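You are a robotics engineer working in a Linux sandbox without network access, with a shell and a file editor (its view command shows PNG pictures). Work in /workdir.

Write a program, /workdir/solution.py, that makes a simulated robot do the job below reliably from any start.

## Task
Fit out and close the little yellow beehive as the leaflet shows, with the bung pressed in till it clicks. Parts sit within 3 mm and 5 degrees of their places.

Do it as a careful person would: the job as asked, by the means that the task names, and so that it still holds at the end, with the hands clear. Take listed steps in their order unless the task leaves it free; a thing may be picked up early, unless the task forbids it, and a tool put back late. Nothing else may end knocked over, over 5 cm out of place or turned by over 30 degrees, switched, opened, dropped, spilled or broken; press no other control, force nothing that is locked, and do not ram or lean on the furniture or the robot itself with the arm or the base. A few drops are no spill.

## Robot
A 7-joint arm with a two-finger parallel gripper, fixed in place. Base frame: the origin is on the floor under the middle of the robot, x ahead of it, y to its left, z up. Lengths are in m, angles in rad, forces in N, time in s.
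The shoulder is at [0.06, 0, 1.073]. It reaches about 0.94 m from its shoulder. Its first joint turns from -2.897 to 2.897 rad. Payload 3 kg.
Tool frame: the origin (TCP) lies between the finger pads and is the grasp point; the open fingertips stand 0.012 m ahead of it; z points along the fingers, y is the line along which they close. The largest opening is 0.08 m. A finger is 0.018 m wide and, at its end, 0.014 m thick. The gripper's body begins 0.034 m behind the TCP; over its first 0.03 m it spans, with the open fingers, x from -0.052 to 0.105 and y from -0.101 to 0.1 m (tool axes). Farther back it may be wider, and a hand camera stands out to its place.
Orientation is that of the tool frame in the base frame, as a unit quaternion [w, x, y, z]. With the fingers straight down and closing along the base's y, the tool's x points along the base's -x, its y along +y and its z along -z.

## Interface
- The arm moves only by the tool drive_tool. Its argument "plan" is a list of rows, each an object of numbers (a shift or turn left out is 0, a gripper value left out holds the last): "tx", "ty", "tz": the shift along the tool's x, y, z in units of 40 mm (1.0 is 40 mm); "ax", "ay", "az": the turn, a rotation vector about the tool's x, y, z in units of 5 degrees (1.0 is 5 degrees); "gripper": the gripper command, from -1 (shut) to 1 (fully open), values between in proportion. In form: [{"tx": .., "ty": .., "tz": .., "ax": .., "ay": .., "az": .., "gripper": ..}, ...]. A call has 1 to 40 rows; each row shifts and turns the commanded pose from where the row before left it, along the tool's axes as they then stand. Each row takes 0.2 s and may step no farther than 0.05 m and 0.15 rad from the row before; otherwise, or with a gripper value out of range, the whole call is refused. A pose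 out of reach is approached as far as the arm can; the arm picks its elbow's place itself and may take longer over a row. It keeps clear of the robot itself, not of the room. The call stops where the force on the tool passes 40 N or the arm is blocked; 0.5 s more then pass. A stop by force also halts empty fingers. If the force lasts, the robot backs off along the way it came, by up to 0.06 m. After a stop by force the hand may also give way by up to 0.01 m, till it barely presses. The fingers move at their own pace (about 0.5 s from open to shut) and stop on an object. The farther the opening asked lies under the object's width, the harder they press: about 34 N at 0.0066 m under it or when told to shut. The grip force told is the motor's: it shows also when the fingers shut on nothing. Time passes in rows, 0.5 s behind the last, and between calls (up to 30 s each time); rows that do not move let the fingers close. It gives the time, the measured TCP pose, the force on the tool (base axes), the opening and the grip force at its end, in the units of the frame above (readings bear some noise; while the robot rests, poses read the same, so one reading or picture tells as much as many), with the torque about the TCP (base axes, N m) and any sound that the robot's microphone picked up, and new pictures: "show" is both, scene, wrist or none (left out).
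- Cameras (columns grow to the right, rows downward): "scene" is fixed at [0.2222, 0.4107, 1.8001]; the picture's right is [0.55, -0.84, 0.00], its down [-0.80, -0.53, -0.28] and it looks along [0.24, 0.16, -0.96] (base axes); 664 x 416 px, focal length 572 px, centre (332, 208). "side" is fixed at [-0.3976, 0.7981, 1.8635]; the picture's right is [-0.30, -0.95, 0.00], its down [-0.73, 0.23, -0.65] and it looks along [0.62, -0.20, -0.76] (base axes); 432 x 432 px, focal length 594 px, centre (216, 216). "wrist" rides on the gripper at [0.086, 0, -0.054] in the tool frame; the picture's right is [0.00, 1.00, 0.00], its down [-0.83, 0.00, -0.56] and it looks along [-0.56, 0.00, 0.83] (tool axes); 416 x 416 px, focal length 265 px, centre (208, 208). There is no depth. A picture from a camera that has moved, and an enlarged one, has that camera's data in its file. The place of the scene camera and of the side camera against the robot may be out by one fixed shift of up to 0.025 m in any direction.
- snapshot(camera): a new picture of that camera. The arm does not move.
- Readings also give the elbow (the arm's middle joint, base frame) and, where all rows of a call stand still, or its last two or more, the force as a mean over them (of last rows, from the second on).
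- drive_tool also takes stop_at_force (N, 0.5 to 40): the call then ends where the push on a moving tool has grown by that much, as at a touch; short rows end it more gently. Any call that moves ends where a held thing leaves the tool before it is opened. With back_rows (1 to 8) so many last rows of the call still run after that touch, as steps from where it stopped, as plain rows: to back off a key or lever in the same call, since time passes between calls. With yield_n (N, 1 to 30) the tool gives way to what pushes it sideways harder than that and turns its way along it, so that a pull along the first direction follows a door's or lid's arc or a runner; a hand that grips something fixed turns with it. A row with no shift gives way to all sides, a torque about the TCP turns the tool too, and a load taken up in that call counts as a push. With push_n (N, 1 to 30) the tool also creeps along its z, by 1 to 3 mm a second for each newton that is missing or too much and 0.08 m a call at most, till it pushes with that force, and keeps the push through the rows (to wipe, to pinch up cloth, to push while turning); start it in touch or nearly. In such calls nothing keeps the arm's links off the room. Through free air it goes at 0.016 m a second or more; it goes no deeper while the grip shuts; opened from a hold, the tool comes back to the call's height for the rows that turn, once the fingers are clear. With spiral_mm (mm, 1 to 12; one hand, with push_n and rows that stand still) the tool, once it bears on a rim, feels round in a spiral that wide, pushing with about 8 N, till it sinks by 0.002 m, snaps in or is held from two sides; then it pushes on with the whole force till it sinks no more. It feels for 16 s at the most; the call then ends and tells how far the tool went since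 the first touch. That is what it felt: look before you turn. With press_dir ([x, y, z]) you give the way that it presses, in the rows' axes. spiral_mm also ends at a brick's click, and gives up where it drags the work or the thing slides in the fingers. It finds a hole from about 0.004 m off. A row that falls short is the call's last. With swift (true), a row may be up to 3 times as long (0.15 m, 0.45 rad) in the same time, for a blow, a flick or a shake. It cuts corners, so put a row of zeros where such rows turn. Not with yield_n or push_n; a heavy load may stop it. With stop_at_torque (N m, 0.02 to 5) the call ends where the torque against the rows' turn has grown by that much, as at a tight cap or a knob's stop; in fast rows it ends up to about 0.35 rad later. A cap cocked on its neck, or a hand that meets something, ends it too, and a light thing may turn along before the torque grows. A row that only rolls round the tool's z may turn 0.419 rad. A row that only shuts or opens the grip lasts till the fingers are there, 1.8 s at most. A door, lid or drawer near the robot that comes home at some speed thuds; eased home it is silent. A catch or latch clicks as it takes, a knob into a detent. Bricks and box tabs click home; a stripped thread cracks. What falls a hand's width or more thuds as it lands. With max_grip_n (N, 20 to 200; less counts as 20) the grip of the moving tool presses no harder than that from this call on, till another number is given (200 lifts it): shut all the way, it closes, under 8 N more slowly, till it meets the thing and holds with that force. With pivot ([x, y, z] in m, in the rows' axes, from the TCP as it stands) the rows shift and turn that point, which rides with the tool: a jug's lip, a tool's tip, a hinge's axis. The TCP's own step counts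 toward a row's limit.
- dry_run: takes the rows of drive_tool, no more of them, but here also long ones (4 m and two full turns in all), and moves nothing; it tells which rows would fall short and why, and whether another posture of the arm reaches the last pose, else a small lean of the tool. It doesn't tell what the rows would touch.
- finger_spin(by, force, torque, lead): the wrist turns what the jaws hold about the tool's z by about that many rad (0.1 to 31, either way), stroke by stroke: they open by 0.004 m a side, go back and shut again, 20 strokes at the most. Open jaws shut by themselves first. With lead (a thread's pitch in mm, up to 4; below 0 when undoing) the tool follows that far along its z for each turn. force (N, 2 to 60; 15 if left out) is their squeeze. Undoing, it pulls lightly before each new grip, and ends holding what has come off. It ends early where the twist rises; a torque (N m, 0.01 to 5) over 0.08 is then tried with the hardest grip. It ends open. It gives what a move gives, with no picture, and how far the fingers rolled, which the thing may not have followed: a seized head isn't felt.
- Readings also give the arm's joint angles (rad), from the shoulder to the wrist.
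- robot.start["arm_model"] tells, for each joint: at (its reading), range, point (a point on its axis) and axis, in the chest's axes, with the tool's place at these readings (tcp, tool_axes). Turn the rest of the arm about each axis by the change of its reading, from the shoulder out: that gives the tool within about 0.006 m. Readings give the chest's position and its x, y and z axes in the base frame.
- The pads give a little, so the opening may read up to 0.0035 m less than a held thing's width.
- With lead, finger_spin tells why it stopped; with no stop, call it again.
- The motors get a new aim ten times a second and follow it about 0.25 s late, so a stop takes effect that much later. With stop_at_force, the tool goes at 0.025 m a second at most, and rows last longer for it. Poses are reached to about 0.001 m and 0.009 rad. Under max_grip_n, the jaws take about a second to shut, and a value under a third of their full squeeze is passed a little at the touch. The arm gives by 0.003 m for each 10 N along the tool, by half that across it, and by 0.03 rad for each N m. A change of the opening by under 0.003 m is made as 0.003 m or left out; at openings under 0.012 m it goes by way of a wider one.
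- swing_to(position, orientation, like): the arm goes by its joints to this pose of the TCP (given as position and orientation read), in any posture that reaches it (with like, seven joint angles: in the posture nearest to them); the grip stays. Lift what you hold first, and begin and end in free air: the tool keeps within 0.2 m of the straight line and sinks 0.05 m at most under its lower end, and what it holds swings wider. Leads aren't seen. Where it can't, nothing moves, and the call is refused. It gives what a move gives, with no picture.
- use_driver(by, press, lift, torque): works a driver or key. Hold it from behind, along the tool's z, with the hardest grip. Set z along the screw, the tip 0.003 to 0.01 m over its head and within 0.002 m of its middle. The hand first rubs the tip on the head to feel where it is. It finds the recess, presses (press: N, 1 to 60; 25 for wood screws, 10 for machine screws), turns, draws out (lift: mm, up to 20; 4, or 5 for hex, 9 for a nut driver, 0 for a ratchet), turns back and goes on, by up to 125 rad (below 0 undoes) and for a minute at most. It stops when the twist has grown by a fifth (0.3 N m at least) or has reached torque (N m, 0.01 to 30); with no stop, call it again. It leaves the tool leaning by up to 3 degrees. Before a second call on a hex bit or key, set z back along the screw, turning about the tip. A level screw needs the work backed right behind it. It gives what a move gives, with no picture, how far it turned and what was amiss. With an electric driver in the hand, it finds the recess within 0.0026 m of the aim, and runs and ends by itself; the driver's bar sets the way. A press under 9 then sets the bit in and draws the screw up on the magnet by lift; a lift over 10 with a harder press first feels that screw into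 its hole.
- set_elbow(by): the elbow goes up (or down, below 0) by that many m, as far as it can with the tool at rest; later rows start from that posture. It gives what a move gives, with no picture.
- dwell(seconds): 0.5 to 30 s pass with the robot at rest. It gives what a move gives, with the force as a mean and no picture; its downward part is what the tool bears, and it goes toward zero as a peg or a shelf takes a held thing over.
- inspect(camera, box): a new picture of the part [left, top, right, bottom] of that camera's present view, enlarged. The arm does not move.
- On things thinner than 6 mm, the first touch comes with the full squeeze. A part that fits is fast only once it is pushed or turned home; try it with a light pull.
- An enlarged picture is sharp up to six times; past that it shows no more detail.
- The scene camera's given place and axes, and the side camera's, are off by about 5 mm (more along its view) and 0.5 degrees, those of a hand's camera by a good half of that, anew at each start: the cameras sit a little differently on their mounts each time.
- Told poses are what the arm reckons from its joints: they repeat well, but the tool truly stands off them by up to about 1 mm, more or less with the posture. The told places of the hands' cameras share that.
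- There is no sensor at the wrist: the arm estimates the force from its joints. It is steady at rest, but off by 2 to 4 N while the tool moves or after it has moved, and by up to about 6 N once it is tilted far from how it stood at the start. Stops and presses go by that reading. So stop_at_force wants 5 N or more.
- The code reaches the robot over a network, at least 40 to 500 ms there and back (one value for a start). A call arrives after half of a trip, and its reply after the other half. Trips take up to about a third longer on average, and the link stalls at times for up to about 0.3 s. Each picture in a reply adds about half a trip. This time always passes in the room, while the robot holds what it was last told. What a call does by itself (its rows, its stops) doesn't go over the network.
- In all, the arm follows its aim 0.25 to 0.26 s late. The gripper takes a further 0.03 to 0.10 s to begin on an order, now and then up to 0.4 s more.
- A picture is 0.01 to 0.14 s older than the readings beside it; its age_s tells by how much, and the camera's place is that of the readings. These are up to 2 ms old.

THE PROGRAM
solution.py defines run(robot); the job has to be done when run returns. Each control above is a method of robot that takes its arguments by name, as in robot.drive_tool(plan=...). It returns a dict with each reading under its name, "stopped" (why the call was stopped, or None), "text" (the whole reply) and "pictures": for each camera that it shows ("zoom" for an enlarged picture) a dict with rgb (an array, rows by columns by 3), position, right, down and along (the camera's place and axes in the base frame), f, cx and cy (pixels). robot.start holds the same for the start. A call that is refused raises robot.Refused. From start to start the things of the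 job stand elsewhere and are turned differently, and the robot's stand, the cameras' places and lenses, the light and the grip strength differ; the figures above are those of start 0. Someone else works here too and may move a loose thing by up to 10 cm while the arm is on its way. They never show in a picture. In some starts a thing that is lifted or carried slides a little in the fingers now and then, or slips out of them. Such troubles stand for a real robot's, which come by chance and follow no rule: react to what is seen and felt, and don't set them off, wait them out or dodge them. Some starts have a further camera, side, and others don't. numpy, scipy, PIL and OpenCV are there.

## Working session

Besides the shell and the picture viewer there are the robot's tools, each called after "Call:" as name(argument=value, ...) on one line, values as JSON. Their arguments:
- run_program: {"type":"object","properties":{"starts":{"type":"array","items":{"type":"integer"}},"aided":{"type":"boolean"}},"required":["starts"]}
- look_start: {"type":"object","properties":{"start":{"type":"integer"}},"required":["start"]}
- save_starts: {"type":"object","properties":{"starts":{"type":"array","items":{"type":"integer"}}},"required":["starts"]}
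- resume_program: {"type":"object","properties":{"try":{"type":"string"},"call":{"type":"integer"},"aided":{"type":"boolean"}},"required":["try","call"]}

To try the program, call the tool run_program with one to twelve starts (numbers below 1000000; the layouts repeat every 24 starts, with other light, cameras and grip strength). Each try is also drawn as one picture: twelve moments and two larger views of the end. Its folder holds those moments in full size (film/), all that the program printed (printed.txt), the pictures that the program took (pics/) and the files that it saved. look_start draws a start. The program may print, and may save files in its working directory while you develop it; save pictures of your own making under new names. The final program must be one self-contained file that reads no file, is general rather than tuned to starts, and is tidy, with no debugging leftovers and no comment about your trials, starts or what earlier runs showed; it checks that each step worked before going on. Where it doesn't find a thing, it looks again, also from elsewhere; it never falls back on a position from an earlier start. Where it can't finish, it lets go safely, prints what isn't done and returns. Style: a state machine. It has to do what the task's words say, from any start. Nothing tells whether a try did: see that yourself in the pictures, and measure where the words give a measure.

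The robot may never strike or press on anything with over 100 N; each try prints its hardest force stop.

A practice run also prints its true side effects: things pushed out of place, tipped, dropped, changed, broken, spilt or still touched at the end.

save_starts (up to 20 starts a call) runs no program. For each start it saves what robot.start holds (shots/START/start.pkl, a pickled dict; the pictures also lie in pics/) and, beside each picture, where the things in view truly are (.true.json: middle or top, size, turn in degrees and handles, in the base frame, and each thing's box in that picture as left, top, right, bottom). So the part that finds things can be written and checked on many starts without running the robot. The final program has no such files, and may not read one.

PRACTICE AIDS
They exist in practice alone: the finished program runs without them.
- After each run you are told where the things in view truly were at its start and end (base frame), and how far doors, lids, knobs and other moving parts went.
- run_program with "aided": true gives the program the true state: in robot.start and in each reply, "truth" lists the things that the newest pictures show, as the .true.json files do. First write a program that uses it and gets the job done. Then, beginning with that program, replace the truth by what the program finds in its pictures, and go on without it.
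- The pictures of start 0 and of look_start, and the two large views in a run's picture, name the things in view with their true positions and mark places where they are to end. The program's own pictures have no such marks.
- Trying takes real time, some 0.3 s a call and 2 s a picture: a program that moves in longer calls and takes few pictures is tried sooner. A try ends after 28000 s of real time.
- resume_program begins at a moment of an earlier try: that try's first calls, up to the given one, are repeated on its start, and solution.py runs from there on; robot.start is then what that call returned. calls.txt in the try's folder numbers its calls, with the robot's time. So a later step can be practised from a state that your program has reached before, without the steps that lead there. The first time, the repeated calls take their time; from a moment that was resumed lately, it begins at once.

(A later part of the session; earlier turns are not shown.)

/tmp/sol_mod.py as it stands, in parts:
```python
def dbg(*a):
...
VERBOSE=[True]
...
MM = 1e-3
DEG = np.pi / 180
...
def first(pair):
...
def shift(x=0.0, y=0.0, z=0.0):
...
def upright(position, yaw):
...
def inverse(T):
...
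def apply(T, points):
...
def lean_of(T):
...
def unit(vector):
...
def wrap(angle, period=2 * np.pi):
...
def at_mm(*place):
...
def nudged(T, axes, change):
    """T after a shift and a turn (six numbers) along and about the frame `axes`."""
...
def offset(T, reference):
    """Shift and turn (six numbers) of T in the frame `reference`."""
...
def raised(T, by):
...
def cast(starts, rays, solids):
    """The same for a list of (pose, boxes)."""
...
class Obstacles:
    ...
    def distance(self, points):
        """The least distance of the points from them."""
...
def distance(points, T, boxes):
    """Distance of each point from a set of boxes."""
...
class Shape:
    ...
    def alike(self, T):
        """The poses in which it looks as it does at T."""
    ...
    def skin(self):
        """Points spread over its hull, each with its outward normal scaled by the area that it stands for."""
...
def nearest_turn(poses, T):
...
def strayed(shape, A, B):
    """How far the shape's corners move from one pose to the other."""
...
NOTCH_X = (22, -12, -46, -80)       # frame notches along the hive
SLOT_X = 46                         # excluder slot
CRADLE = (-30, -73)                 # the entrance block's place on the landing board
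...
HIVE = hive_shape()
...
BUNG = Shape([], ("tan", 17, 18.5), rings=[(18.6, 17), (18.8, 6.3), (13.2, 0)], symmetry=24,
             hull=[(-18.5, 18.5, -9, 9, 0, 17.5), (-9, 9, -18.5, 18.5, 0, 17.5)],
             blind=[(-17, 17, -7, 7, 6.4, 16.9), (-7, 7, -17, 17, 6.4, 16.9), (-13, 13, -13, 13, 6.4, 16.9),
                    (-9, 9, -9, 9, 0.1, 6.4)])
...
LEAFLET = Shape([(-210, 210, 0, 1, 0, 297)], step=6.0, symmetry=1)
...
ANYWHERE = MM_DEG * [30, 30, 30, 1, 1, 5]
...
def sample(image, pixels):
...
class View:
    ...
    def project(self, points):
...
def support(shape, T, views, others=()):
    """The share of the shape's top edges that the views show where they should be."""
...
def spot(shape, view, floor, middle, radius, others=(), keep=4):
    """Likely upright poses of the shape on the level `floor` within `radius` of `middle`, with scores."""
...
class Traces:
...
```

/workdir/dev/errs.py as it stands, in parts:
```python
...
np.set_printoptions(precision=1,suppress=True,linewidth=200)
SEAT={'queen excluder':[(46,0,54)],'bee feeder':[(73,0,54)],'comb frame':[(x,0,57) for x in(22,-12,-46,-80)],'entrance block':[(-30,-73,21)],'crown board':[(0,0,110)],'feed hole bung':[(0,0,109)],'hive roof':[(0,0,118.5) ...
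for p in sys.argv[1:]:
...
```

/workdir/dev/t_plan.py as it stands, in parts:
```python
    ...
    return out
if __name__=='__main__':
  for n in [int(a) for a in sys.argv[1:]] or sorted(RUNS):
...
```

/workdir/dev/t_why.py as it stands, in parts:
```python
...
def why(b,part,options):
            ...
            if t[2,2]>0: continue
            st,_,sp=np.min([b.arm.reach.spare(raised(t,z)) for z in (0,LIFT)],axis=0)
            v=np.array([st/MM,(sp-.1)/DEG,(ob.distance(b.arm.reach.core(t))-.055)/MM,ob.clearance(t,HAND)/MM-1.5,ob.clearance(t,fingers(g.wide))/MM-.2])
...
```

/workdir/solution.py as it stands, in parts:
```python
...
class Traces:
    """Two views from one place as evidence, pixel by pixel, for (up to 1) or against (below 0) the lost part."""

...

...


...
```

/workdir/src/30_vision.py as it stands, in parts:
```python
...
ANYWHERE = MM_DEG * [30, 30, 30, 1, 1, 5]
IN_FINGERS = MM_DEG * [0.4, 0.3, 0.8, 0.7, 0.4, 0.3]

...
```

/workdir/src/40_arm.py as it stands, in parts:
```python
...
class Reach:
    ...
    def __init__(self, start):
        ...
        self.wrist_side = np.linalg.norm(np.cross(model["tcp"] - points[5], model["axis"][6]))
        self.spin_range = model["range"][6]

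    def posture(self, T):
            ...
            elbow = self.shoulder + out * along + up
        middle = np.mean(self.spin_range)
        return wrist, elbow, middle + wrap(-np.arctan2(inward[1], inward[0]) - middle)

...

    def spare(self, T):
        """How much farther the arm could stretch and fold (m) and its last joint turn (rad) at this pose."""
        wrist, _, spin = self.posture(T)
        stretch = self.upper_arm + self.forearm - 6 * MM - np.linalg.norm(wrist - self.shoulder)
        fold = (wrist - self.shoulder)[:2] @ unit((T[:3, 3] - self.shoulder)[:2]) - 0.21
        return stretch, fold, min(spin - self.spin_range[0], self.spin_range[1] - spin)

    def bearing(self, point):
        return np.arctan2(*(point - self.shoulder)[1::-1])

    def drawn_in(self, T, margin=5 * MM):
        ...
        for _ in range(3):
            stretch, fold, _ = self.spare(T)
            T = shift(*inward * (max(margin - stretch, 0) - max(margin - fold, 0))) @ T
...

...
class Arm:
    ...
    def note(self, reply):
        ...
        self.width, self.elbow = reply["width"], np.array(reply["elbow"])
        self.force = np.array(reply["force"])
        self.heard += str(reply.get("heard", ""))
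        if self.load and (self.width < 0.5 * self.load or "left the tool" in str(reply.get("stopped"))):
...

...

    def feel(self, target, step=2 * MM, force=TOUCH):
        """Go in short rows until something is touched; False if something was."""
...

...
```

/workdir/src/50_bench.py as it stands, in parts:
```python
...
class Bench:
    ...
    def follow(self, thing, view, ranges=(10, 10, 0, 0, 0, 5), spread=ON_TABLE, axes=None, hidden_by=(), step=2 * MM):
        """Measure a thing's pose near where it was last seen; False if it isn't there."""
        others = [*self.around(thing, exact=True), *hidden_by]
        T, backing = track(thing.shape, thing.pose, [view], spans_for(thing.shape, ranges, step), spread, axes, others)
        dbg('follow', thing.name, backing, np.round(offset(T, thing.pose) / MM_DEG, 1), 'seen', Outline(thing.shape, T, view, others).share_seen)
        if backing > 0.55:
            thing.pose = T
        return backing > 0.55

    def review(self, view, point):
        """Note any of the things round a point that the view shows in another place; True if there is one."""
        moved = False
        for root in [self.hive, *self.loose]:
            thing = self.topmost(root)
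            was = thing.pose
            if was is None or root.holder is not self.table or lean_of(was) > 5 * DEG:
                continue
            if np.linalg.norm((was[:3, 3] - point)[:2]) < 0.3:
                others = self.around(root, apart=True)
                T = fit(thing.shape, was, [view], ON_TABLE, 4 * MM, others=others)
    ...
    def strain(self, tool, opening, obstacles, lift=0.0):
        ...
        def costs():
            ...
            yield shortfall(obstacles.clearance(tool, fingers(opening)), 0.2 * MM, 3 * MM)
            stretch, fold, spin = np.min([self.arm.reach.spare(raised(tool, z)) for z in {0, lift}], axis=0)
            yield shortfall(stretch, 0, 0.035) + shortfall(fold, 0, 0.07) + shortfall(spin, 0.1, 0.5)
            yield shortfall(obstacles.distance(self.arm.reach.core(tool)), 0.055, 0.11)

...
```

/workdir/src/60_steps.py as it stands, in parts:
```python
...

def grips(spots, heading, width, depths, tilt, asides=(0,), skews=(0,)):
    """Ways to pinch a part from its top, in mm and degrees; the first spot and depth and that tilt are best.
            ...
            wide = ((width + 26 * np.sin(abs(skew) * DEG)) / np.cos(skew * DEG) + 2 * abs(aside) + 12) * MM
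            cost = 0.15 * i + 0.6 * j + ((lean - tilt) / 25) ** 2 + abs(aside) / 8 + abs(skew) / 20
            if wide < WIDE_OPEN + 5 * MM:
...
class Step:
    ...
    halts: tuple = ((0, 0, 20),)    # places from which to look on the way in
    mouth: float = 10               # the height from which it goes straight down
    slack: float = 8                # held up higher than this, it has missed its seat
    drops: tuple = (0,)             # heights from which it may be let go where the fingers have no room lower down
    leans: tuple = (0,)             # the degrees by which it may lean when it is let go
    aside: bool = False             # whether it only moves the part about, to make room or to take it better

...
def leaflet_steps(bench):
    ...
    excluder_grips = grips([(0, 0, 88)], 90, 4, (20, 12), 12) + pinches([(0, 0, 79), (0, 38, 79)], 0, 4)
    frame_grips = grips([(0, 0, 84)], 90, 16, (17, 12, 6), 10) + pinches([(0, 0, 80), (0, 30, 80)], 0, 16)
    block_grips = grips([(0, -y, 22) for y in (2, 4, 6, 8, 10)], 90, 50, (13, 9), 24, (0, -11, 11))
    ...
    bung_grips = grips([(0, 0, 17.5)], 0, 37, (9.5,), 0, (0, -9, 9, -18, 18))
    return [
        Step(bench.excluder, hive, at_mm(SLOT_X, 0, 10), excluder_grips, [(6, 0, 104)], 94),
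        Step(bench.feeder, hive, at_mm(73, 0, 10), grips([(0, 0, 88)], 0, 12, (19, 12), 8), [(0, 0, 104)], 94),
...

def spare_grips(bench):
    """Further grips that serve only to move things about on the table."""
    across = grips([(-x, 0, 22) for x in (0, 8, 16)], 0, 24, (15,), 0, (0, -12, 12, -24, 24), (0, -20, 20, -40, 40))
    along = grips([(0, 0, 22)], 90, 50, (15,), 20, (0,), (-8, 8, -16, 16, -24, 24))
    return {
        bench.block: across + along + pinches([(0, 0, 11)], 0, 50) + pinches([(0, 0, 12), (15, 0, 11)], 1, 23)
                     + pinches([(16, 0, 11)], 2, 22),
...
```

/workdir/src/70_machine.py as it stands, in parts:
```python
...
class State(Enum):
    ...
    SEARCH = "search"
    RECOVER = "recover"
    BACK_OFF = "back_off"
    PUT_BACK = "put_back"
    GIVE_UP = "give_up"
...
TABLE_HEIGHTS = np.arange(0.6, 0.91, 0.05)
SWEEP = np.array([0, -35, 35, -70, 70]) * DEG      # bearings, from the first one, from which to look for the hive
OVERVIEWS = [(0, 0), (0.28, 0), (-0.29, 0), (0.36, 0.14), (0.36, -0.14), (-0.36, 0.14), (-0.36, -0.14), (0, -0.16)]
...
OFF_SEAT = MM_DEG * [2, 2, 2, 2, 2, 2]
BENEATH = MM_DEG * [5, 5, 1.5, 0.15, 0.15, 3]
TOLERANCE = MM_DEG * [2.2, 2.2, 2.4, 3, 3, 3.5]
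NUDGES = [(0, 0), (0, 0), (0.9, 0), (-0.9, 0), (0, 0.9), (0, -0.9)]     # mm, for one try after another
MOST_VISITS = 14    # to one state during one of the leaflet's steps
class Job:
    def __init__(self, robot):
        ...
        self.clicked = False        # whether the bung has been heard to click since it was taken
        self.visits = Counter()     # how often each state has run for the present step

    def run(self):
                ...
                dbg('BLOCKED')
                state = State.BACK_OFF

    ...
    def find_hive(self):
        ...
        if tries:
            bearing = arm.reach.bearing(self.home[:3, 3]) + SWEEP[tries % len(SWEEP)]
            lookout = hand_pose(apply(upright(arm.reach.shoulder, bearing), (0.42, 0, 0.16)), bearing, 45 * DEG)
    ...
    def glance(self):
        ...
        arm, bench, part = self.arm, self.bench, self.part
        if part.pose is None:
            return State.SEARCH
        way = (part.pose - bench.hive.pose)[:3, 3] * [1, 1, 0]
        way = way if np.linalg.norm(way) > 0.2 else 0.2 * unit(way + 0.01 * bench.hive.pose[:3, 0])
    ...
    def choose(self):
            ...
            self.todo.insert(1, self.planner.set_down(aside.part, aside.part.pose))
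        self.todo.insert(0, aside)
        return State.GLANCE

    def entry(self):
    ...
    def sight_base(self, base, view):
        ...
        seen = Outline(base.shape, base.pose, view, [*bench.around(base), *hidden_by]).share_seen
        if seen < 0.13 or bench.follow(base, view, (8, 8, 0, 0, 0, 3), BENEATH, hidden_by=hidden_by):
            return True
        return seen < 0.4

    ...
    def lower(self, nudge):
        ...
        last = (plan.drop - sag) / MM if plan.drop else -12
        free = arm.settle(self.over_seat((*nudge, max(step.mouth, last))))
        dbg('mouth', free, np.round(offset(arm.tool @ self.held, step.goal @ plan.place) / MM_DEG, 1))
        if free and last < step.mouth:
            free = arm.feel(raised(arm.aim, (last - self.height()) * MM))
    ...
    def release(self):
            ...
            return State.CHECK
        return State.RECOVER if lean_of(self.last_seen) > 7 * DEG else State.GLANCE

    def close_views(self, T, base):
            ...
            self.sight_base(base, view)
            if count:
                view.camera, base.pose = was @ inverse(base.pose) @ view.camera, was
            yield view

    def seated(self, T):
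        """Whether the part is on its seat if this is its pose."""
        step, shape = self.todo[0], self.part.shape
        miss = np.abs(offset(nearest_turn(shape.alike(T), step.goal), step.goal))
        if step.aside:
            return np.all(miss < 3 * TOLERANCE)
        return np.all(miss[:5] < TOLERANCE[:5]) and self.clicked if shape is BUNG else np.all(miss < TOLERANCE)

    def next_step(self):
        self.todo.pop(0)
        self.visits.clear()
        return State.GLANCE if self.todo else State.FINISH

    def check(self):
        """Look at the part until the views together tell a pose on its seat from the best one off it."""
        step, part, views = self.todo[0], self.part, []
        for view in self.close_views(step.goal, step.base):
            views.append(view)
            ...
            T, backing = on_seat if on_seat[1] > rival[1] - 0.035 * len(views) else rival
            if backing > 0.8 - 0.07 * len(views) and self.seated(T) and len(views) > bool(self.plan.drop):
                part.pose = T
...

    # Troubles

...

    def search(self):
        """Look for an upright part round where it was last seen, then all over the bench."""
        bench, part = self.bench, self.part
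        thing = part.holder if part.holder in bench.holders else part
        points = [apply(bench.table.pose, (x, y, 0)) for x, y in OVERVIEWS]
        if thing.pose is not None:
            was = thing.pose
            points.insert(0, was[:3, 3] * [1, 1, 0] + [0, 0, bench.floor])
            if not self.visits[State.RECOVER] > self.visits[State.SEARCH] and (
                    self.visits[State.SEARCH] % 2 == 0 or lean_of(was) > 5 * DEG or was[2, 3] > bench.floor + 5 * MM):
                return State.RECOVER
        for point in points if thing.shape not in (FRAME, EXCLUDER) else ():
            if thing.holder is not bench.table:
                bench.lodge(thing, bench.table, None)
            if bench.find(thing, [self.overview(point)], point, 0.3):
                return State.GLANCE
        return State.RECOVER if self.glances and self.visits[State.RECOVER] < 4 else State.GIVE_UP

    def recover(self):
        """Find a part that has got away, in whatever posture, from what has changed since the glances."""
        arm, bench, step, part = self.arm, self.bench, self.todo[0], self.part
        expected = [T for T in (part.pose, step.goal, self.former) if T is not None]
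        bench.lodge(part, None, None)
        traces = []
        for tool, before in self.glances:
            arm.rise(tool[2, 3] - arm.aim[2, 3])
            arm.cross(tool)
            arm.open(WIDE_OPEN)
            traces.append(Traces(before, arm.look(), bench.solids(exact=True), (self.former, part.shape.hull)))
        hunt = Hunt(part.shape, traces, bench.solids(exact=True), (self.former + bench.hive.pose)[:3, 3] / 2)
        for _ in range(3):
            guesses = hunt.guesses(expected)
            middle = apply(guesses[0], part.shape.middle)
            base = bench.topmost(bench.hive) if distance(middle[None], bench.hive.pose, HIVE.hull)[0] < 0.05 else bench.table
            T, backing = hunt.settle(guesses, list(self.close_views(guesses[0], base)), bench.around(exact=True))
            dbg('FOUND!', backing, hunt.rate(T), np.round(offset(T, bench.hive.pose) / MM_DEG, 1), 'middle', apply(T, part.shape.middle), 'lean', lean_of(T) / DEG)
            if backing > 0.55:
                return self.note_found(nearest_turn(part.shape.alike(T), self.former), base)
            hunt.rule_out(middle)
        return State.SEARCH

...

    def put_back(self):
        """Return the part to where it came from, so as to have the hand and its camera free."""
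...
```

View /tmp/a.png

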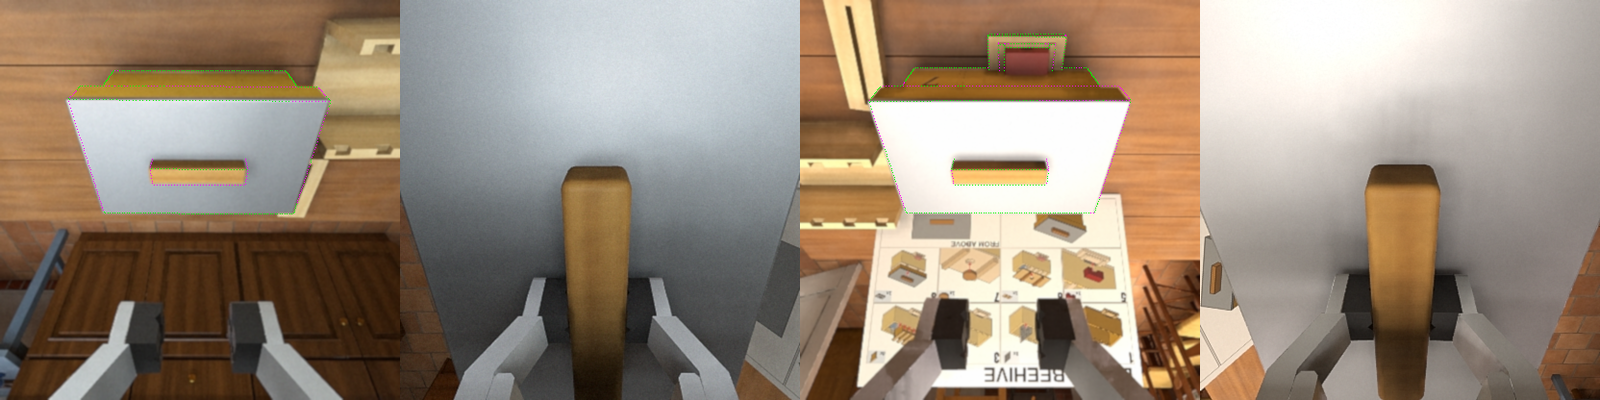

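```bash
cd /workdir/dev; cat > /tmp/e.py <<'E'
from ed import sub
sub('40_arm.py',
('''        self.spin_range = model["range"][6]
''','''        self.ranges = np.array(model["range"])
'''),
('middle = np.mean(self.spin_range)','middle = self.ranges[6].mean()'),
(('    def spare(self, T):','    def bearing'),'''    def spare(self, T):
        """How much farther the arm could stretch and fold (m), its last joint turn and its wrist straighten (rad)."""
        wrist, elbow, spin = self.posture(T)
        out = unit((T[:3, 3] - self.shoulder) * [1, 1, 0])
        stretch = self.upper_arm + self.forearm - 6 * MM - np.linalg.norm(wrist - self.shoulder)
        bend = np.arctan2((wrist - elbow) @ out, (elbow - wrist)[2]) - np.arctan2(T[:3, 2] @ out, -T[2, 2])
        return stretch, (wrist - self.shoulder) @ out - 0.21, np.abs(spin - self.ranges[6]).min() * np.sign(
            (spin - self.ranges[6, 0]) * (self.ranges[6, 1] - spin)), bend

'''),
('stretch, fold, _ = self.spare(T)','stretch, fold = self.spare(T)[:2]'),
('''        self.force = np.array(reply["force"])
''','''        self.force, self.joints = np.array(reply["force"]), np.array(reply["joint angles"])
'''),
('''    def feel(self, target''','''    def cramped(self):
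        """Whether the wrist has turned over, or a joint stands at its end."""
        return abs(self.joints[4]) > 100 * DEG or np.abs(self.joints[:, None] - self.reach.ranges).min() < 0.04

    def unwind(self, height):
        """Go up to this height, and there by the joints into the usual posture."""
        self.drive([self.reach.drawn_in(T) for T in divided(self.aim, raised(self.aim, height - self.aim[2, 3]), 0.015, 1)])
        bearing = self.reach.bearing(self.tool[:3, 3])
        T = hand_pose(apply(upright(self.reach.shoulder * [1, 1, 0], bearing), (0.55, 0, height)), bearing, 10 * DEG)
        self.note(self.robot.swing_to(position=T[:3, 3].tolist(), like=[float(bearing), 0, 0, 2, 0, 1, -np.pi],
                                      orientation=np.roll(Rotation.from_matrix(T[:3, :3]).as_quat(), 1).tolist()))
        self.aim = self.tool

    def feel(self, target'''),
)
sub('40_arm.py',(('        return stretch, (wrist - self.shoulder) @ out','    def bearing'),'''        turn_left = min(spin - self.ranges[6, 0], self.ranges[6, 1] - spin)
        return stretch, (wrist - self.shoulder) @ out - 0.21, turn_left, bend

'''))
sub('50_bench.py',
(('            stretch, fold, spin = np.min(','            yield shortfall(obstacles.distance'),'''            stretch, fold, spin, bend = np.min([self.arm.reach.spare(raised(tool, z)) for z in {0, lift}], axis=0)
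            yield shortfall(stretch, 0, 0.035) + shortfall(fold, 0, 0.07)
            yield shortfall(spin, 0.1, 0.5) + 2 * shortfall(bend, -0.45, 0.25)
'''),
('''        """Measure a thing's pose near where it was last seen; False if it isn't there."""''',
 '''        """Measure a thing's pose near where it was last seen; False if it isn't there.

        What it rests on is taken to have moved with it, unless that is one of the holders.
        """'''),
('''        if backing > 0.55:
            thing.pose = T
        return backing > 0.55
''','''        if backing > 0.55:
            moved = thing if thing.holder in self.holders else thing.root
            moved.pose = T @ inverse(thing.pose) @ moved.pose
        return backing > 0.55

    def adjust(self, thing, view, hidden_by):
        """Better the pose of a thing whose top is covered, by whatever edges of it the view shows."""
        others = [*self.around(thing, exact=True), *hidden_by]
        if len(Outline(thing.shape, thing.pose, view, others).points) > 60:
            T = fit(thing.shape, thing.pose, [view], BENEATH, 4 * MM, others=others)
            dbg('adjust', thing.name, support_aloft(thing.shape, T, [view], others, 0.6 * MM), np.round(offset(T, thing.pose) / MM_DEG, 1))
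            if support_aloft(thing.shape, T, [view], others, 0.6 * MM) > 0.7:
                thing.root.pose = T @ inverse(thing.pose) @ thing.root.pose
'''))
sub('30_vision.py',('IN_FINGERS = ','BENEATH = MM_DEG * [5, 5, 1.5, 0.15, 0.15, 3]\nIN_FINGERS = '))
sub('60_steps.py',
('''def grips(spots, heading, width, depths, tilt, asides=(0,), skews=(0,)):''','''def grips(spots, heading, width, depths, tilt, asides=(0,), skews=(0,), handicap=0.0):'''),
('cost = 0.15 * i','cost = handicap + 0.15 * i'),
('''    along = grips([(0, 0, 22)], 90, 50, (15,), 20, (0,), (-8, 8, -16, 16, -24, 24))
''','''    cornerwise = [grip for skew in (-8, 8, -16, 16, -24, 24) for grip in grips(
        [(0, 0, 22)], 90 + skew, 50 * np.cos(skew * DEG) + 23 * np.sin(abs(skew) * DEG), (15,), 20, handicap=abs(skew) / 20)]
'''),
('across + along +','across + cornerwise +'),
('''    mouth: float = 10               # the height from which it goes straight down
''','''    mouths: tuple = (10,)           # heights at which it is steadied before it goes straight on down
'''),
('''    aside: bool = False ''','''    tolerance: float = 2.4          # farther from its seat than this, it is taken up and set right
    aside: bool = False '''),
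(('        Step(bench.excluder, hive','    ]\n\n\ndef spare'),'''        Step(bench.excluder, hive, at_mm(SLOT_X, 0, 10), excluder_grips, [(6, 0, 104)], [94]),
        Step(bench.feeder, hive, at_mm(73, 0, 10), feeder_grips, [(0, 0, 104)], [94, 3], tolerance=1.6),
        *[Step(frame, hive, at_mm(x, 0, 15), frame_grips, [(0, 0, 100), (0, 0, 20)], [11], 5, (0, 8, 14))
          for frame, x in zip(bench.frames, NOTCH_X)],
        Step(bench.block, hive, at_mm(CRADLE[0], CRADLE[1] + 0.3, 10), block_grips, [(0, -4, 105)], [8], 2.2),
        Step(board, hive, at_mm(0, 0, 100), board_grips, [(0, 0, 20)], [4], 4.5, tolerance=1.6),
        Step(bench.bung, board, at_mm(0, 0, 0), bung_grips, [(0, 0, 36), (0, 0, 18)], [8], 3.5),
        Step(bench.roof, hive, at_mm(0, 0, 90), roof_grips, [(0, 0, 45)], [19, 3], 5, tolerance=1.6),
'''),
('''    frame_grips = ''','''    feeder_grips = grips([(0, 0, 88)], 0, 12, (19, 12), 8)
    frame_grips = '''),
('''    return [
        Step(bench.excl''','''    roof_grips = grips([(0, 0, 57)], 0, 20, (19,), 8, (0, -12, 12))
    return [
        Step(bench.excl'''),
)
sub('70_machine.py',
('BENEATH = MM_DEG * [5, 5, 1.5, 0.15, 0.15, 3]\nTOLERANCE = MM_DEG * [2.2, 2.2, 2.4, 3, 3, 3.5]\n',''),
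('''    RECOVER = "recover"
''','''    RECOVER = "recover"
    SWEEP = "sweep"
'''),
('SWEEP = np.array([0, -35','BEARINGS = np.array([0, -35'),('SWEEP[tries % len(SWEEP)]','BEARINGS[tries % len(BEARINGS)]'),
('''        self.visits = Counter() ''','''        self.halted = None          # the state in which a move was last blocked
        self.visits = Counter() '''),
('''                state = State.BACK_OFF''','''                self.halted, state = state, State.BACK_OFF'''),
('''        if part.pose is None:
            return State.SEARCH
        way =''','''        if part.pose is None:
            return State.SWEEP
        way ='''),
('''        if seen < 0.13 or bench.follow(base, view, (8, 8, 0, 0, 0, 3), BENEATH, hidden_by=hidden_by):
            return True
        return seen < 0.4''','''        if seen > 0.13 and bench.follow(base, view, (8, 8, 0, 0, 0, 3), BENEATH, hidden_by=hidden_by):
            return True
        bench.adjust(base, view, hidden_by)
        return seen < 0.4'''),
('''        free = arm.settle(self.over_seat((*nudge, max(step.mouth, last))))
''','''        free = all(arm.settle(self.over_seat((*nudge, max(mouth, last)))) for mouth in step.mouths)
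'''),
('if free and last < step.mouth:','if free and last < step.mouths[-1]:'),
('''        return State.RECOVER if lean_of(self.last_seen) > 7 * DEG else State.GLANCE
''','''        return State.RECOVER if lean_of(self.last_seen) > 7 * DEG else State.CHOOSE
'''),
('''            if count:
                view.camera, base.pose = was @ inverse(base.pose) @ view.camera, was
''','''            if count and base is not bench.table:
                back = was @ inverse(base.pose)
                view.camera, base.root.pose = back @ view.camera, back @ base.root.pose
'''),
(('    def seated(self, T):','    def next_step'),'''    def seated(self, T):
        """Whether the part is on its seat if this is its pose. After each try to set it right, a little less is asked."""
        step, shape = self.todo[0], self.part.shape
        x, y, z, *angles = offset(nearest_turn(shape.alike(T), step.goal), step.goal) / MM_DEG
        if step.aside:
            return np.hypot(x, y) < 10 and abs(z) < 6 and np.linalg.norm(angles) < 10
        if shape is BUNG:
            angles[2] = 0 if self.clicked else np.inf
        limit = min(step.tolerance + 0.35 * max(self.visits[State.CHECK] - 1, 0), 2.7)
        return np.hypot(x, y) < limit and abs(z) < 2.4 and np.abs(angles).max() < 3.5

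'''),
('''        step, part, views = self.todo[0], self.part, []
''','''        step, part, views, sure = self.todo[0], self.part, [], False
'''),
(('            if backing > 0.8 - 0.07','    # Troubles'),'''            sure = backing > 0.8 - 0.07 * len(views)
            if sure and self.seated(T) and len(views) > bool(self.plan.drop):
                part.pose = T
                return self.next_step()
        dbg('OFFSEAT!')
        if sure and on_seat[1] > 0.75:
            part.pose = T
            return State.CHOOSE
        return State.RECOVER

'''),
(('    def search(self):','    def put_back'),'''    def search(self):
        """Look for the part, or its holder, upright on the table round where it was last seen."""
        bench, part = self.bench, self.part
        thing = part.holder if part.holder in bench.holders else part
        was = thing.pose
        if thing.holder is bench.table and lean_of(was) < 5 * DEG:
            if bench.find(thing, [self.overview(was[:3, 3])], was[:3, 3], 0.3):
                if strayed(thing.shape, was, thing.pose) > 4 * MM or self.visits[State.SEARCH] % 2:
                    return State.GLANCE if self.origin is None else State.CHOOSE
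        return State.RECOVER

    def recover(self):
        """Find a part that has got away, in whatever posture, from what has changed since the glances."""
        arm, bench, step, part = self.arm, self.bench, self.todo[0], self.part
        expected = [T for T in (part.pose, self.last_seen, step.goal, self.former) if T is not None]
        bench.lodge(part, None, None)
        traces = []
        for tool, before in self.glances:
            arm.rise(tool[2, 3] - arm.aim[2, 3])
            arm.cross(tool)
            arm.open(WIDE_OPEN)
            traces.append(Traces(before, arm.look(), bench.solids(exact=True), (self.former, part.shape.hull)))
        hunt = Hunt(part.shape, traces, bench, expected)
        dbg('HUNT', part.name, [np.round(T[:3], 5).tolist() for T in expected])
        for _ in range(3):
            guesses = hunt.guesses()
            middle = apply(guesses[0], part.shape.middle)
            base = bench.hive if distance(middle[None], bench.hive.pose, HIVE.hull)[0] < 0.05 else bench.table
            T, backing = hunt.settle(guesses, list(self.close_views(guesses[0], bench.topmost(base))))
            dbg('FOUND!', backing, hunt.rate(T), np.round(offset(T, bench.hive.pose) / MM_DEG, 1), 'middle', apply(T, part.shape.middle), 'lean', lean_of(T) / DEG)
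            if backing > 0.6:
                return self.note_found(nearest_turn(part.shape.alike(T), self.former), base)
            hunt.rule_out(middle)
        return State.SWEEP

    def note_found(self, T, base):
        step, part = self.todo[0], self.part
        if self.seated(T):
            self.bench.lodge(part, step.base, inverse(step.base.pose) @ T)
            return self.next_step()
        if self.origin and self.origin.base in self.bench.holders and strayed(part.shape, T, self.origin.goal) < 4 * MM:
            base, T = self.origin.base, self.origin.goal
        self.bench.lodge(part, base, inverse(base.pose) @ T)
        return State.CHOOSE

    def sweep(self):
        """Look all over the bench for the part, or its holder, standing upright."""
        bench, part = self.bench, self.part
        thing = part.holder if part.holder in bench.holders else part
        if thing in bench.loose:
            bench.lodge(thing, bench.table, None)
            for x, y in OVERVIEWS:
                point = apply(bench.table.pose, (x, y, 0))
                if bench.find(thing, [self.overview(point)], point, 0.3):
                    return State.GLANCE
        return State.RECOVER if self.glances and self.visits[State.SWEEP] < 3 else State.GIVE_UP

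    def back_off(self):
        """Get clear after a blocked move, and take up what was being done."""
        arm, bench = self.arm, self.bench
        arm.drive(divided(arm.aim, arm.reach.drawn_in(raised(arm.aim, 0.04), 0), 8 * MM, 0.1))
        if arm.cramped():
            arm.unwind(arm.reach.shoulder[2] + 0.1)
        if bench.extent is None:
            return State.FIND_HIVE
        if self.held is not None:
            return State.CARRY if self.visits[State.BACK_OFF] % 2 else State.PUT_BACK
        if self.halted is State.RELEASE:
            return State.CHECK if self.plan.step is self.todo[0] else State.CHOOSE
        return State.CHOOSE if self.halted in (State.LOCATE, State.GRASP) else self.halted

'''),
('''        self.todo.pop(0)
        self.visits.clear()
''','''        self.todo.pop(0)
        self.glances, self.origin, self.last_seen = [], None, None
        self.visits.clear()
'''),
('''        self.todo.insert(0, aside)
''','''        self.todo.insert(0, aside)
        self.origin = self.last_seen = None
'''),
)
sub('/workdir/dev/t_why.py',("st,_,sp=","st,_,sp,_="))
E
python - < /tmp/e.py; python t_plan.py 5 30 4 32 34 0 27
```

```text
5 CLEAR by 514 hold 24 TO w12 [-0.  0.] y4 lean0/0(2.2)|bloc 44 TO w55 [225.  50.] y89 lean0/0(5.2)|bloc 28(1.8)|boar 12 a11 s0(2.0)|bung 0(0.4)|roof 8(0.4) 14.5
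30 CLEAR by 532 hold 28 TO w12 [-0.  0.] y-3 lean0/0(4.6)|bloc 44 TO w55 [225.  50.] y0 lean0/0(4.1)|bloc 24(1.9)|boar 12(0.2)|bung 0(0.4)|roof 8(0.5) 11.1
4 bloc 8 TO w50 [-150. -100.] y90 lean0/0(0.9)|bloc 20(3.0)|boar 8(0.6)|bung -8(2.7)|roof 8(0.3) 16.2
32 bloc 24 a0 s-20 TO w24 [275. -75.] y45 lean0/0(2.5)|bloc 32(1.2)|boar 16(1.9)|bung 0(0.4)|roof 8(0.5) 5.0
34 bloc -16 a0 s20 TO w24 [-225.   25.] y0 lean0/0(2.2)|bloc 20(2.9)|boar 0(0.4)|bung 16(1.5)|roof 16(0.5) 6.6
0 bloc 32(0.9)|boar 12 a11 s0(2.5)|bung 0(0.4)|roof 8(0.4) 2.8
27 bloc 28(1.5)|boar 12(0.6)|bung 16(2.7)|roof 8(0.4) 2.8
```

```bash
cd /workdir/dev; cat > ../src/35_lost.py <<'E'


# ----------------------------------------------------------------------------
# A lost part: it lies where the pictures have changed, in any posture
# ----------------------------------------------------------------------------

TUMBLED = MM_DEG * [10, 10, 10, 15, 15, 15]
QUARTER_TURNS = Rotation.create_group("O").as_matrix()


class Backdrop:
    """How far away the known things are in each pixel of a view."""

    def __init__(self, view, solids):
        self.view = view
        pixels = np.indices(view.size[::-1])[::-1].transpose(1, 2, 0) + 0.5
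        rays = np.dstack([(pixels - view.centre) / view.f, np.ones(pixels.shape[:2])]) @ view.camera[:3, :3].T
        self.rays = rays / np.linalg.norm(rays, axis=2, keepdims=True)
        self.depth = np.float32(np.minimum([cast(view.eye, row, [*solids, *view.cover]) for row in self.rays], 3))

    def locate(self, points):
        """The points' pixels, and whether they lie in the picture with nothing known before them."""
        pixels = self.view.project(points)
        inside = ((pixels > 2) & (pixels < self.view.size - 2)).all(-1)
        return pixels, inside & (sample(self.depth, pixels) > np.linalg.norm(points - self.view.eye, axis=-1) - 6 * MM)


class Traces(Backdrop):
    """Two views from one place as evidence, pixel by pixel, for (up to 1) or against (below 0) the lost part."""

    def __init__(self, before, after, solids, former):
        super().__init__(after, solids)
        old, new = sample(before.image, before.project(after.eye + self.rays * self.depth[..., None])), after.image
        near = np.ones((3, 3), np.uint8)
        change = np.linalg.norm(new - np.clip(new, cv2.erode(old, near), cv2.dilate(old, near)), axis=2)
        changed = 1 - np.exp(-(change / (5 + 2 * np.percentile(change, 70))) ** 2)
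        dimming = (new * old).sum(2) / ((old * old).sum(2) + 1)
        shadow = (dimming < 1) * np.exp(-(np.linalg.norm(new - dimming[..., None] * old, axis=2) / 9) ** 2)
        was_there = cast(after.eye, self.rays, [former]) < self.depth
        evidence = np.where(was_there, 0.25 * (1 - changed), changed * (1.4 - 0.9 * shadow) - 0.4)
        self.evidence = cv2.GaussianBlur(np.float32(evidence), (0, 0), 1.2)

    def at(self, points):
        pixels, seen = self.locate(points)
        return seen * sample(self.evidence, pixels)


class Marks(Backdrop):
    """The edges in a close view that no known thing accounts for, sorted by the way they run."""

    WAYS, SHARPNESS = 12, (9.0, 6.0, 4.0, 2.5, 1.6)

    def __init__(self, view, bench):
        super().__init__(view, bench.solids(exact=True))
        known = np.zeros(view.size[::-1], np.uint8)
        for thing in bench.things:
            if thing.pose is not None and thing is not bench.leaflet:
                outline = Outline(thing.shape, thing.pose, view, bench.around(thing, exact=True))
                half = outline.tangents * outline.scale[:, None] * 2 * MM
                cv2.polylines(known, np.int32(np.stack([outline.pixels - half, outline.pixels + half], 1)), False, 1, 2)
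        marked = (np.linalg.norm(view.edges, axis=2) > 0.35) & (known == 0)
        way = np.arctan2(view.edges[..., 1], view.edges[..., 0]) / 2 + np.pi / 2
        gaps = [cv2.distanceTransform(np.uint8(~marked | (np.abs(wrap(way - k * np.pi / self.WAYS, np.pi)) > 13 * DEG)),
                                      cv2.DIST_L2, 3) for k in range(self.WAYS)]
        hits = [[np.exp(-(gap / width) ** 2) for gap in gaps] for width in self.SHARPNESS]
        self.evidence = np.float16([[hit - cv2.blur(hit, (70, 70)) - 0.1 for hit in level] for level in hits])

    def at(self, points, directions, level):
        """How much better than by chance a mark runs in each direction at each point."""
        pixels, seen = self.locate(points)
        along = self.view.project(points + MM * directions) - pixels
        way = np.round(np.arctan2(along[..., 1], along[..., 0]) * self.WAYS / np.pi).astype(int) % self.WAYS
        column, row = np.moveaxis(np.clip(pixels, 0, self.view.size - 1).astype(int), -1, 0)
        return seen * self.evidence[level, way, row, column]


class Hunt:
    """The search for the pose in which a shape covers the traces, rests on what is known and fits the marks.

    Poses are handled in batches: rotations, and the places of the shape's middle.
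    """

    CELL, SPAN = 2 * MM, 0.6

    def __init__(self, shape, traces, bench, expected):
        self.shape, self.traces, self.bench = shape, traces, bench
        self.random = np.random.default_rng(0)
        points, areas = shape.skin()
        self.points = np.vstack([points, shape.hull.reshape(-1, 3)]) - shape.middle
        self.areas = np.vstack([areas, 0 * shape.hull.reshape(-1, 3)]) * 4 / np.linalg.norm(areas, axis=1).sum()
        self.some_edges = self.random.permutation(len(shape.points))[:130]
        self.corner = bench.table.pose[:2, 3] - self.SPAN
        line = np.arange(self.CELL / 2, 2 * self.SPAN, self.CELL)
        sky = np.dstack([*np.meshgrid(self.corner[0] + line, self.corner[1] + line), np.full((len(line),) * 2, 3.0)])
        solids = [solid for solid in bench.solids(exact=True) if solid[1] is not LEAFLET.hull]
        ground = np.float32([3 - cast(row, np.array([0, 0, -1.0]), solids) for row in sky])
        self.low, self.high = (morph(ground, np.ones((3, 3))) for morph in (cv2.erode, cv2.dilate))
        spots = np.array([spot for spot in sky[::4, ::4].reshape(-1, 3) if bench.on_table(spot[None], -0.1)])
        self.places = np.array([spots * [1, 1, 0] + [0, 0, bench.floor + z] for z in np.arange(0.005, 0.16, 0.01)])
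        self.expected = [max((raised(T, -fall) for fall in np.arange(0, 0.2, 3 * MM)), key=self.rate) for T in expected]
        self.expected += expected

    def merit(self, rotations, middles):
        points = self.points @ rotations.transpose(0, 2, 1) + middles[:, None]
        areas = self.areas @ rotations.transpose(0, 2, 1)
        covered = 0
        for traces in self.traces:
            rays = traces.view.eye - points
            facing = np.maximum((areas * rays).sum(2), 0) / np.linalg.norm(rays, axis=2)
            covered = covered + (facing * traces.at(points)).sum(1) / len(self.traces)
        cells = (points[..., :2] - self.corner) / self.CELL
        sunk = np.clip((sample(self.low, cells) - points[..., 2] - 2 * MM) / (8 * MM), 0, 1).mean(1)
        afloat = np.maximum((points[..., 2] - sample(self.high, cells)).min(1) - 5 * MM, 0)
        return covered - 2 * sunk - afloat / 0.05

    def likeness(self, rotations, middles, marks, level):
        """How well the edges that face each view lie on its marks."""
        shape, turned = self.shape, rotations.transpose(0, 2, 1)
        points = (shape.points[self.some_edges] - shape.middle) @ turned + middles[:, None]
        directions, total = shape.tangents[self.some_edges] @ turned, 0
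        for mark in marks:
            rays = (mark.view.eye - points) @ rotations
            facing = (rays[:, :, None] * shape.faces[self.some_edges]).sum(3).max(2) > 0
            total = total + (facing * mark.at(points, directions, level)).mean(1) / len(marks)
        return total

    def batch(self, poses):
        return np.array(poses)[:, :3, :3], np.array([apply(T, self.shape.middle) for T in poses])

    def rate(self, T):
        return self.merit(*self.batch([T]))[0]

    def evolve(self, rotations, middles, reach, marks=()):
        """The best pose and its score after some rounds of keeping the best ones and shaking them less and less."""
        for count in range(10):
            scores = self.merit(rotations, middles)
            if marks:
                scores = 0.3 * scores + 2 * self.likeness(rotations, middles, marks, count // 2)
            best = np.repeat(np.argsort(-scores)[:len(middles) // 12], 12)
            shakes = self.random.normal(size=(len(best), 6)) * reach * 0.75 ** count
            shakes[::12] = 0
            middles = middles[best] + shakes[:, :3] * (0.1 * self.shape.radius + 2 * MM)
            rotations = Rotation.from_rotvec(shakes[:, 3:] * 15 * DEG).as_matrix() @ rotations[best]
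        return pose(rotations[0], middles[0]) @ shift(*-self.shape.middle), scores.max()

    def round_about(self, T, reach, count, marks=()):
        """The same, starting from poses scattered round T."""
        shakes = self.random.normal(size=(count, 6)) * reach * self.random.random((count, 1))
        return self.evolve(Rotation.from_rotvec(shakes[:, 3:] * 20 * DEG).as_matrix() @ T[:3, :3],
                           apply(T, self.shape.middle) + shakes[:, :3] * (0.2 * self.shape.radius + 4 * MM), reach / 2, marks)

    def turned(self, T):
        """The shape in all its quarter turns about its middle at T."""
        return self.distinct([T @ pose(R, self.shape.middle - R @ self.shape.middle) for R in QUARTER_TURNS])

    def distinct(self, poses):
        kept = []
        for T in poses:
            if all(strayed(self.shape, nearest_turn(self.shape.alike(T), P), P) > 0.2 * self.shape.radius for P in kept):
                kept.append(T)
        return kept

    def rule_out(self, point):
        self.expected = [T for T in self.expected if np.linalg.norm(apply(T, self.shape.middle) - point) > self.shape.radius]
        for traces in self.traces:
            radius = self.shape.radius * traces.view.f / np.linalg.norm(point - traces.view.eye)
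            cv2.circle(traces.evidence, traces.view.project(point).astype(int).tolist(), int(radius), -0.4, -1)

    def guesses(self, count=3600):
        """Likely poses at the likeliest place, the best first."""
        chance = np.prod([np.maximum(traces.at(self.places), -0.01) + 0.011 for traces in self.traces], axis=0).ravel()
        found = [self.round_about(T, 1, 240) for T in self.expected]
        for level in (False, True):
            rotations = Rotation.from_quat(self.random.normal(size=(count, 4)) * ([0, 0, 1, 1] if level else 1)).as_matrix()
            found.append(self.evolve(rotations @ QUARTER_TURNS[self.random.integers(24, size=count)],
                                     self.random.choice(self.places.reshape(-1, 3), count, p=chance / chance.sum()), 1.3))
        found += [self.round_about(T, 1, 120) for T in self.turned(max(found, key=second)[0])]
        poses = self.distinct([T for T, _ in sorted(found, key=second, reverse=True)])[:8] + self.expected
        middles = self.batch(poses)[1]
        return [T for T, middle in zip(poses, middles) if np.linalg.norm(middle - middles[0]) < self.shape.radius + 0.02]

    def squared(self, T):
        """The pose turned about the shape's middle till a side of it is level."""
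        up = T[2, :3] * (np.abs(T[2, :3]) == np.abs(T[2, :3]).max())
        return nudged(T, shift(*apply(T, self.shape.middle)), [0, 0, 0, *np.cross(T[:3, :3] @ unit(up), (0, 0, 1))])

    def settle(self, guesses, views):
        """The pose near the guesses that close views bear out best, with its support."""
        shape, others = self.shape, self.bench.around(exact=True)
        marks = [Marks(view, self.bench) for view in views]
        found = [self.round_about(T, 1, 360, marks) for T in guesses + self.turned(guesses[0])]
        found += [self.round_about(T, 0.7, 240, marks) for T in self.turned(max(found, key=second)[0])]
        poses = self.distinct([T for T, _ in sorted(found, key=second, reverse=True)])[:6]
        results = []
        for T, spread in [(T, TUMBLED) for T in poses] + [(self.squared(T), ANYWHERE) for T in poses + guesses]:
            T = fit(shape, fit(shape, T, views, spread, 3 * MM, others=others), views, spread, 1.5 * MM, others=others)
            backing = support_aloft(shape, T, views, others, 0.7 * MM)
            results.append((backing + self.likeness(*self.batch([T]), marks, -1)[0] + 0.3 * self.rate(T), T, backing))
            dbg('   cand', results[-1][0], backing, self.rate(T), np.round(apply(T, shape.middle), 3), round(lean_of(T) / DEG))
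        return max(results, key=first)[1:]
E
cat > t_hunt.py <<'E'
from rec import *
NAME={'queen excluder':'queen excluder','feeder':'bee feeder','entrance block':'entrance block','crown board':'crown board','bung':'feed hole bung','roof':'hive roof'}
def cases(d):
    R=Rec(d); lines=R.txt.split('\n'); out=[]
    def call(l): return int(l[1:l.index(']')])
    for i,l in enumerate(lines):
        if '== RECOVER' in l: out.append((R,d,i,call(l),l.split('RECOVER ')[1]))
    return out
def run_case(R,d,i,k,name,verbose=False,draw_it=False):
    lines=R.txt.split('\n'); call=lambda l:int(l[1:l.index(']')])
    gs=max(j for j in range(i) if ' STATE ' in lines[j]); P=R.pics()
    gl=[p for p in P if p<=call(lines[gs])][-2:]
    b=bench_at(d,k); part=[t for t in b.things if t.name==name][0]; former=part.pose
    st=[s for s in leaflet_steps(b) if s.part is part]
    h=[l for l in lines[i:] if ' HUNT ' in l]
    if h: expected=[pose(Rotation.from_matrix(np.array(T)[:,:3]).as_matrix(),np.array(T)[:,3]) for T in eval(h[0][h[0].index('[[['):])]
    else: expected=[former,st[0].goal]
    f=[l for l in lines[i:] if 'FOUND!' in l]
    after=[p for p in P if p>k][:2]; close=[p for p in P if after[1]<p<=(call(f[0]) if f else 10**6)][:3]
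    b.lodge(part,None,None); t=time.time()
    traces=[Traces(R.view(a),R.view(c),b.solids(exact=True),(former,part.shape.hull)) for a,c in zip(gl,after)]
    hunt=Hunt(part.shape,traces,b,expected); t1=time.time(); G=hunt.guesses(); t2=time.time()
    views=[R.view(c) for c in close]
    for v in views:
        if b.follow(b.topmost(b.hive),v,(8,8,0,0,0,3),BENEATH) if distance(apply(G[0],part.shape.middle)[None],b.hive.pose,HIVE.hull)[0]<.05 and False else 0: pass
    VERBOSE[0]=verbose; T,backing=hunt.settle(G,views); VERBOSE[0]=False
    mid=apply(T,part.shape.middle)
    tr=None
    for kk in (close[-1],after[1]):
        ts=R.truth(kk,NAME.get(name,'comb frame' if 'comb' in name else name))
        if ts:
            known=[apply(t.pose,t.shape.middle) for t in b.things if t.shape is part.shape and t.pose is not None]
            tr=max(ts,key=lambda t:min([np.linalg.norm(t['centre']-p) for p in known]+[9])); break
    e=lambda T:np.linalg.norm(apply(T,part.shape.middle)-tr['centre'])*1000 if tr else -1
    ln=lean_of(T)/DEG
    ok=tr and e(T)<4 and abs(ln-tr['tilt'])<6
    print('ok ' if ok else 'BAD',d,k,name[:12],'guess %.0f mm r%.2f'%(e(G[0]),hunt.rate(G[0])),'final %.1f mm lean %d/%s b%.2f r%.2f'%(e(T),ln,tr and tr['tilt'],backing,hunt.rate(T)),'at',np.round(apply(inverse(b.hive.pose),tr['centre'])*1000) if tr else '','t %.0f %.0f %.0f'%(t1-t,t2-t1,time.time()-t2),flush=True)
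    if draw_it:
        oth=b.around(exact=True)
        show([np.uint8(np.clip(np.dstack([x.evidence]*3)*180+75,0,255)) for x in traces]+[draw(traces[0].view,[(part.shape,G[0],oth)])]+[draw(v,[(part.shape,T,oth)]) for v in views],3,400)
    return locals()
VERBOSE[0]=False
if __name__=='__main__':
    for a in sys.argv[1:]:
        d,_,k=a.partition(':')
        for c in cases(d):
            if not k or int(k)==c[3]:
                try: run_case(*c,verbose=bool(k),draw_it=bool(k))
                except Exception as e:
                    if k: raise
                    print('ERR',d,c[3],repr(e)[:80])
E
time python t_hunt.py 020_start34 020_start28 024_start5 2>&1 | cut -c1-170
```

```text
ok  020_start34 133 comb frame 1 guess 53 mm r0.71 final 2.2 mm lean 0/0 b0.76 r0.35 at [132.  36.  42.] t 5 4 21
BAD 020_start34 172 comb frame 1 guess 30 mm r0.03 final 21.1 mm lean 163/0 b0.00 r0.03 at [132.  36.  42.] t 5 4 18
BAD 020_start34 201 comb frame 1 guess 30 mm r0.03 final 25.7 mm lean 158/0 b0.00 r0.03 at [132.  36.  42.] t 5 4 17
BAD 020_start34 226 comb frame 1 guess 56 mm r0.03 final 48.6 mm lean 20/0 b0.93 r-0.00 at [132.  36.  42.] t 5 4 18
/tmp/sol_mod.py:717: RuntimeWarning: overflow encountered in square
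  hits = [[np.exp(-(gap / width) ** 2) for gap in gaps] for width in self.SHARPNESS]
BAD 020_start34 250 comb frame 1 guess 12 mm r0.02 final 16.8 mm lean 38/0 b0.93 r-0.00 at [132.  36.  42.] t 5 4 18
ok  020_start28 485 bung guess 10 mm r0.08 final 1.3 mm lean 2/0 b0.72 r0.05 at [378.  -6.  10.] t 5 7 16
ok  020_start28 512 bung guess 2 mm r0.10 final 1.4 mm lean 1/0 b0.86 r0.09 at [378.  -6.  10.] t 5 6 16
ok  020_start28 603 roof guess 18 mm r0.43 final 0.8 mm lean 0/0 b0.85 r0.40 at [-279.  -90.   29.] t 5 6 24
BAD 020_start28 652 roof guess 9 mm r0.23 final 20.3 mm lean 179/0 b0.88 r0.05 at [-279.  -90.   29.] t 5 6 22
ok  020_start28 690 roof guess 9 mm r0.20 final 0.7 mm lean 0/0 b0.79 r0.19 at [-279.  -90.   29.] t 5 5 22
ok  020_start28 729 roof guess 13 mm r0.20 final 0.8 mm lean 0/0 b0.74 r0.19 at [-279.  -90.   29.] t 5 5 22
ok  020_start28 768 roof guess 9 mm r0.24 final 0.9 mm lean 0/0 b0.80 r0.24 at [-279.  -90.   29.] t 5 5 22
BAD 020_start28 806 roof guess 10 mm r0.24 final 20.1 mm lean 179/0 b0.85 r0.06 at [-279.  -90.   29.] t 5 5 22
BAD 020_start28 845 roof guess 12 mm r0.21 final 20.1 mm lean 179/0 b0.85 r0.04 at [-279.  -90.   29.] t 5 5 22
ok  020_start28 884 roof guess 8 mm r0.26 final 0.8 mm lean 0/0 b0.76 r0.25 at [-279.  -90.   29.] t 5 5 22
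ok  024_start5 114 feeder guess 10 mm r0.46 final 0.5 mm lean 0/0 b0.76 r0.41 at [71. -0. 54.] t 5 6 23
real	8m15.171s
user	8m1.833s
sys	0m4.955s
```

```bash
cd /workdir/dev; wc -l ../src/* | tail -1; python t_hunt.py 020_start28:652 2>&1 | cut -c1-170 | tail -32 | sort -k2 -n -r | head -12
```

```text
  2084 total
BAD 020_start28 652 roof guess 9 mm r0.23 final 20.3 mm lean 179/0 b0.88 r0.05 at [-279.  -90.   29.] t 5 6 22
   cand 1.053 0.878 0.055 [0.688 0.366 0.748] 180
   cand 1.030 0.788 0.227 [0.688 0.366 0.768] 0
   cand 1.024 0.840 0.053 [0.688 0.366 0.748] 180
   cand 1.022 0.780 0.227 [0.688 0.366 0.768] 0
   cand 1.012 0.789 0.227 [0.688 0.366 0.768] 0
   cand 1.012 0.789 0.227 [0.688 0.366 0.768] 0
   cand 0.754 0.607 0.013 [0.758 0.361 0.768] 1
   cand 0.748 0.603 0.013 [0.757 0.361 0.769] 1
   cand 0.572 0.451 0.229 [0.695 0.372 0.769] 1
   cand 0.543 0.434 0.188 [0.695 0.364 0.788] 12
   cand 0.531 0.435 0.152 [0.697 0.368 0.767] 169
```

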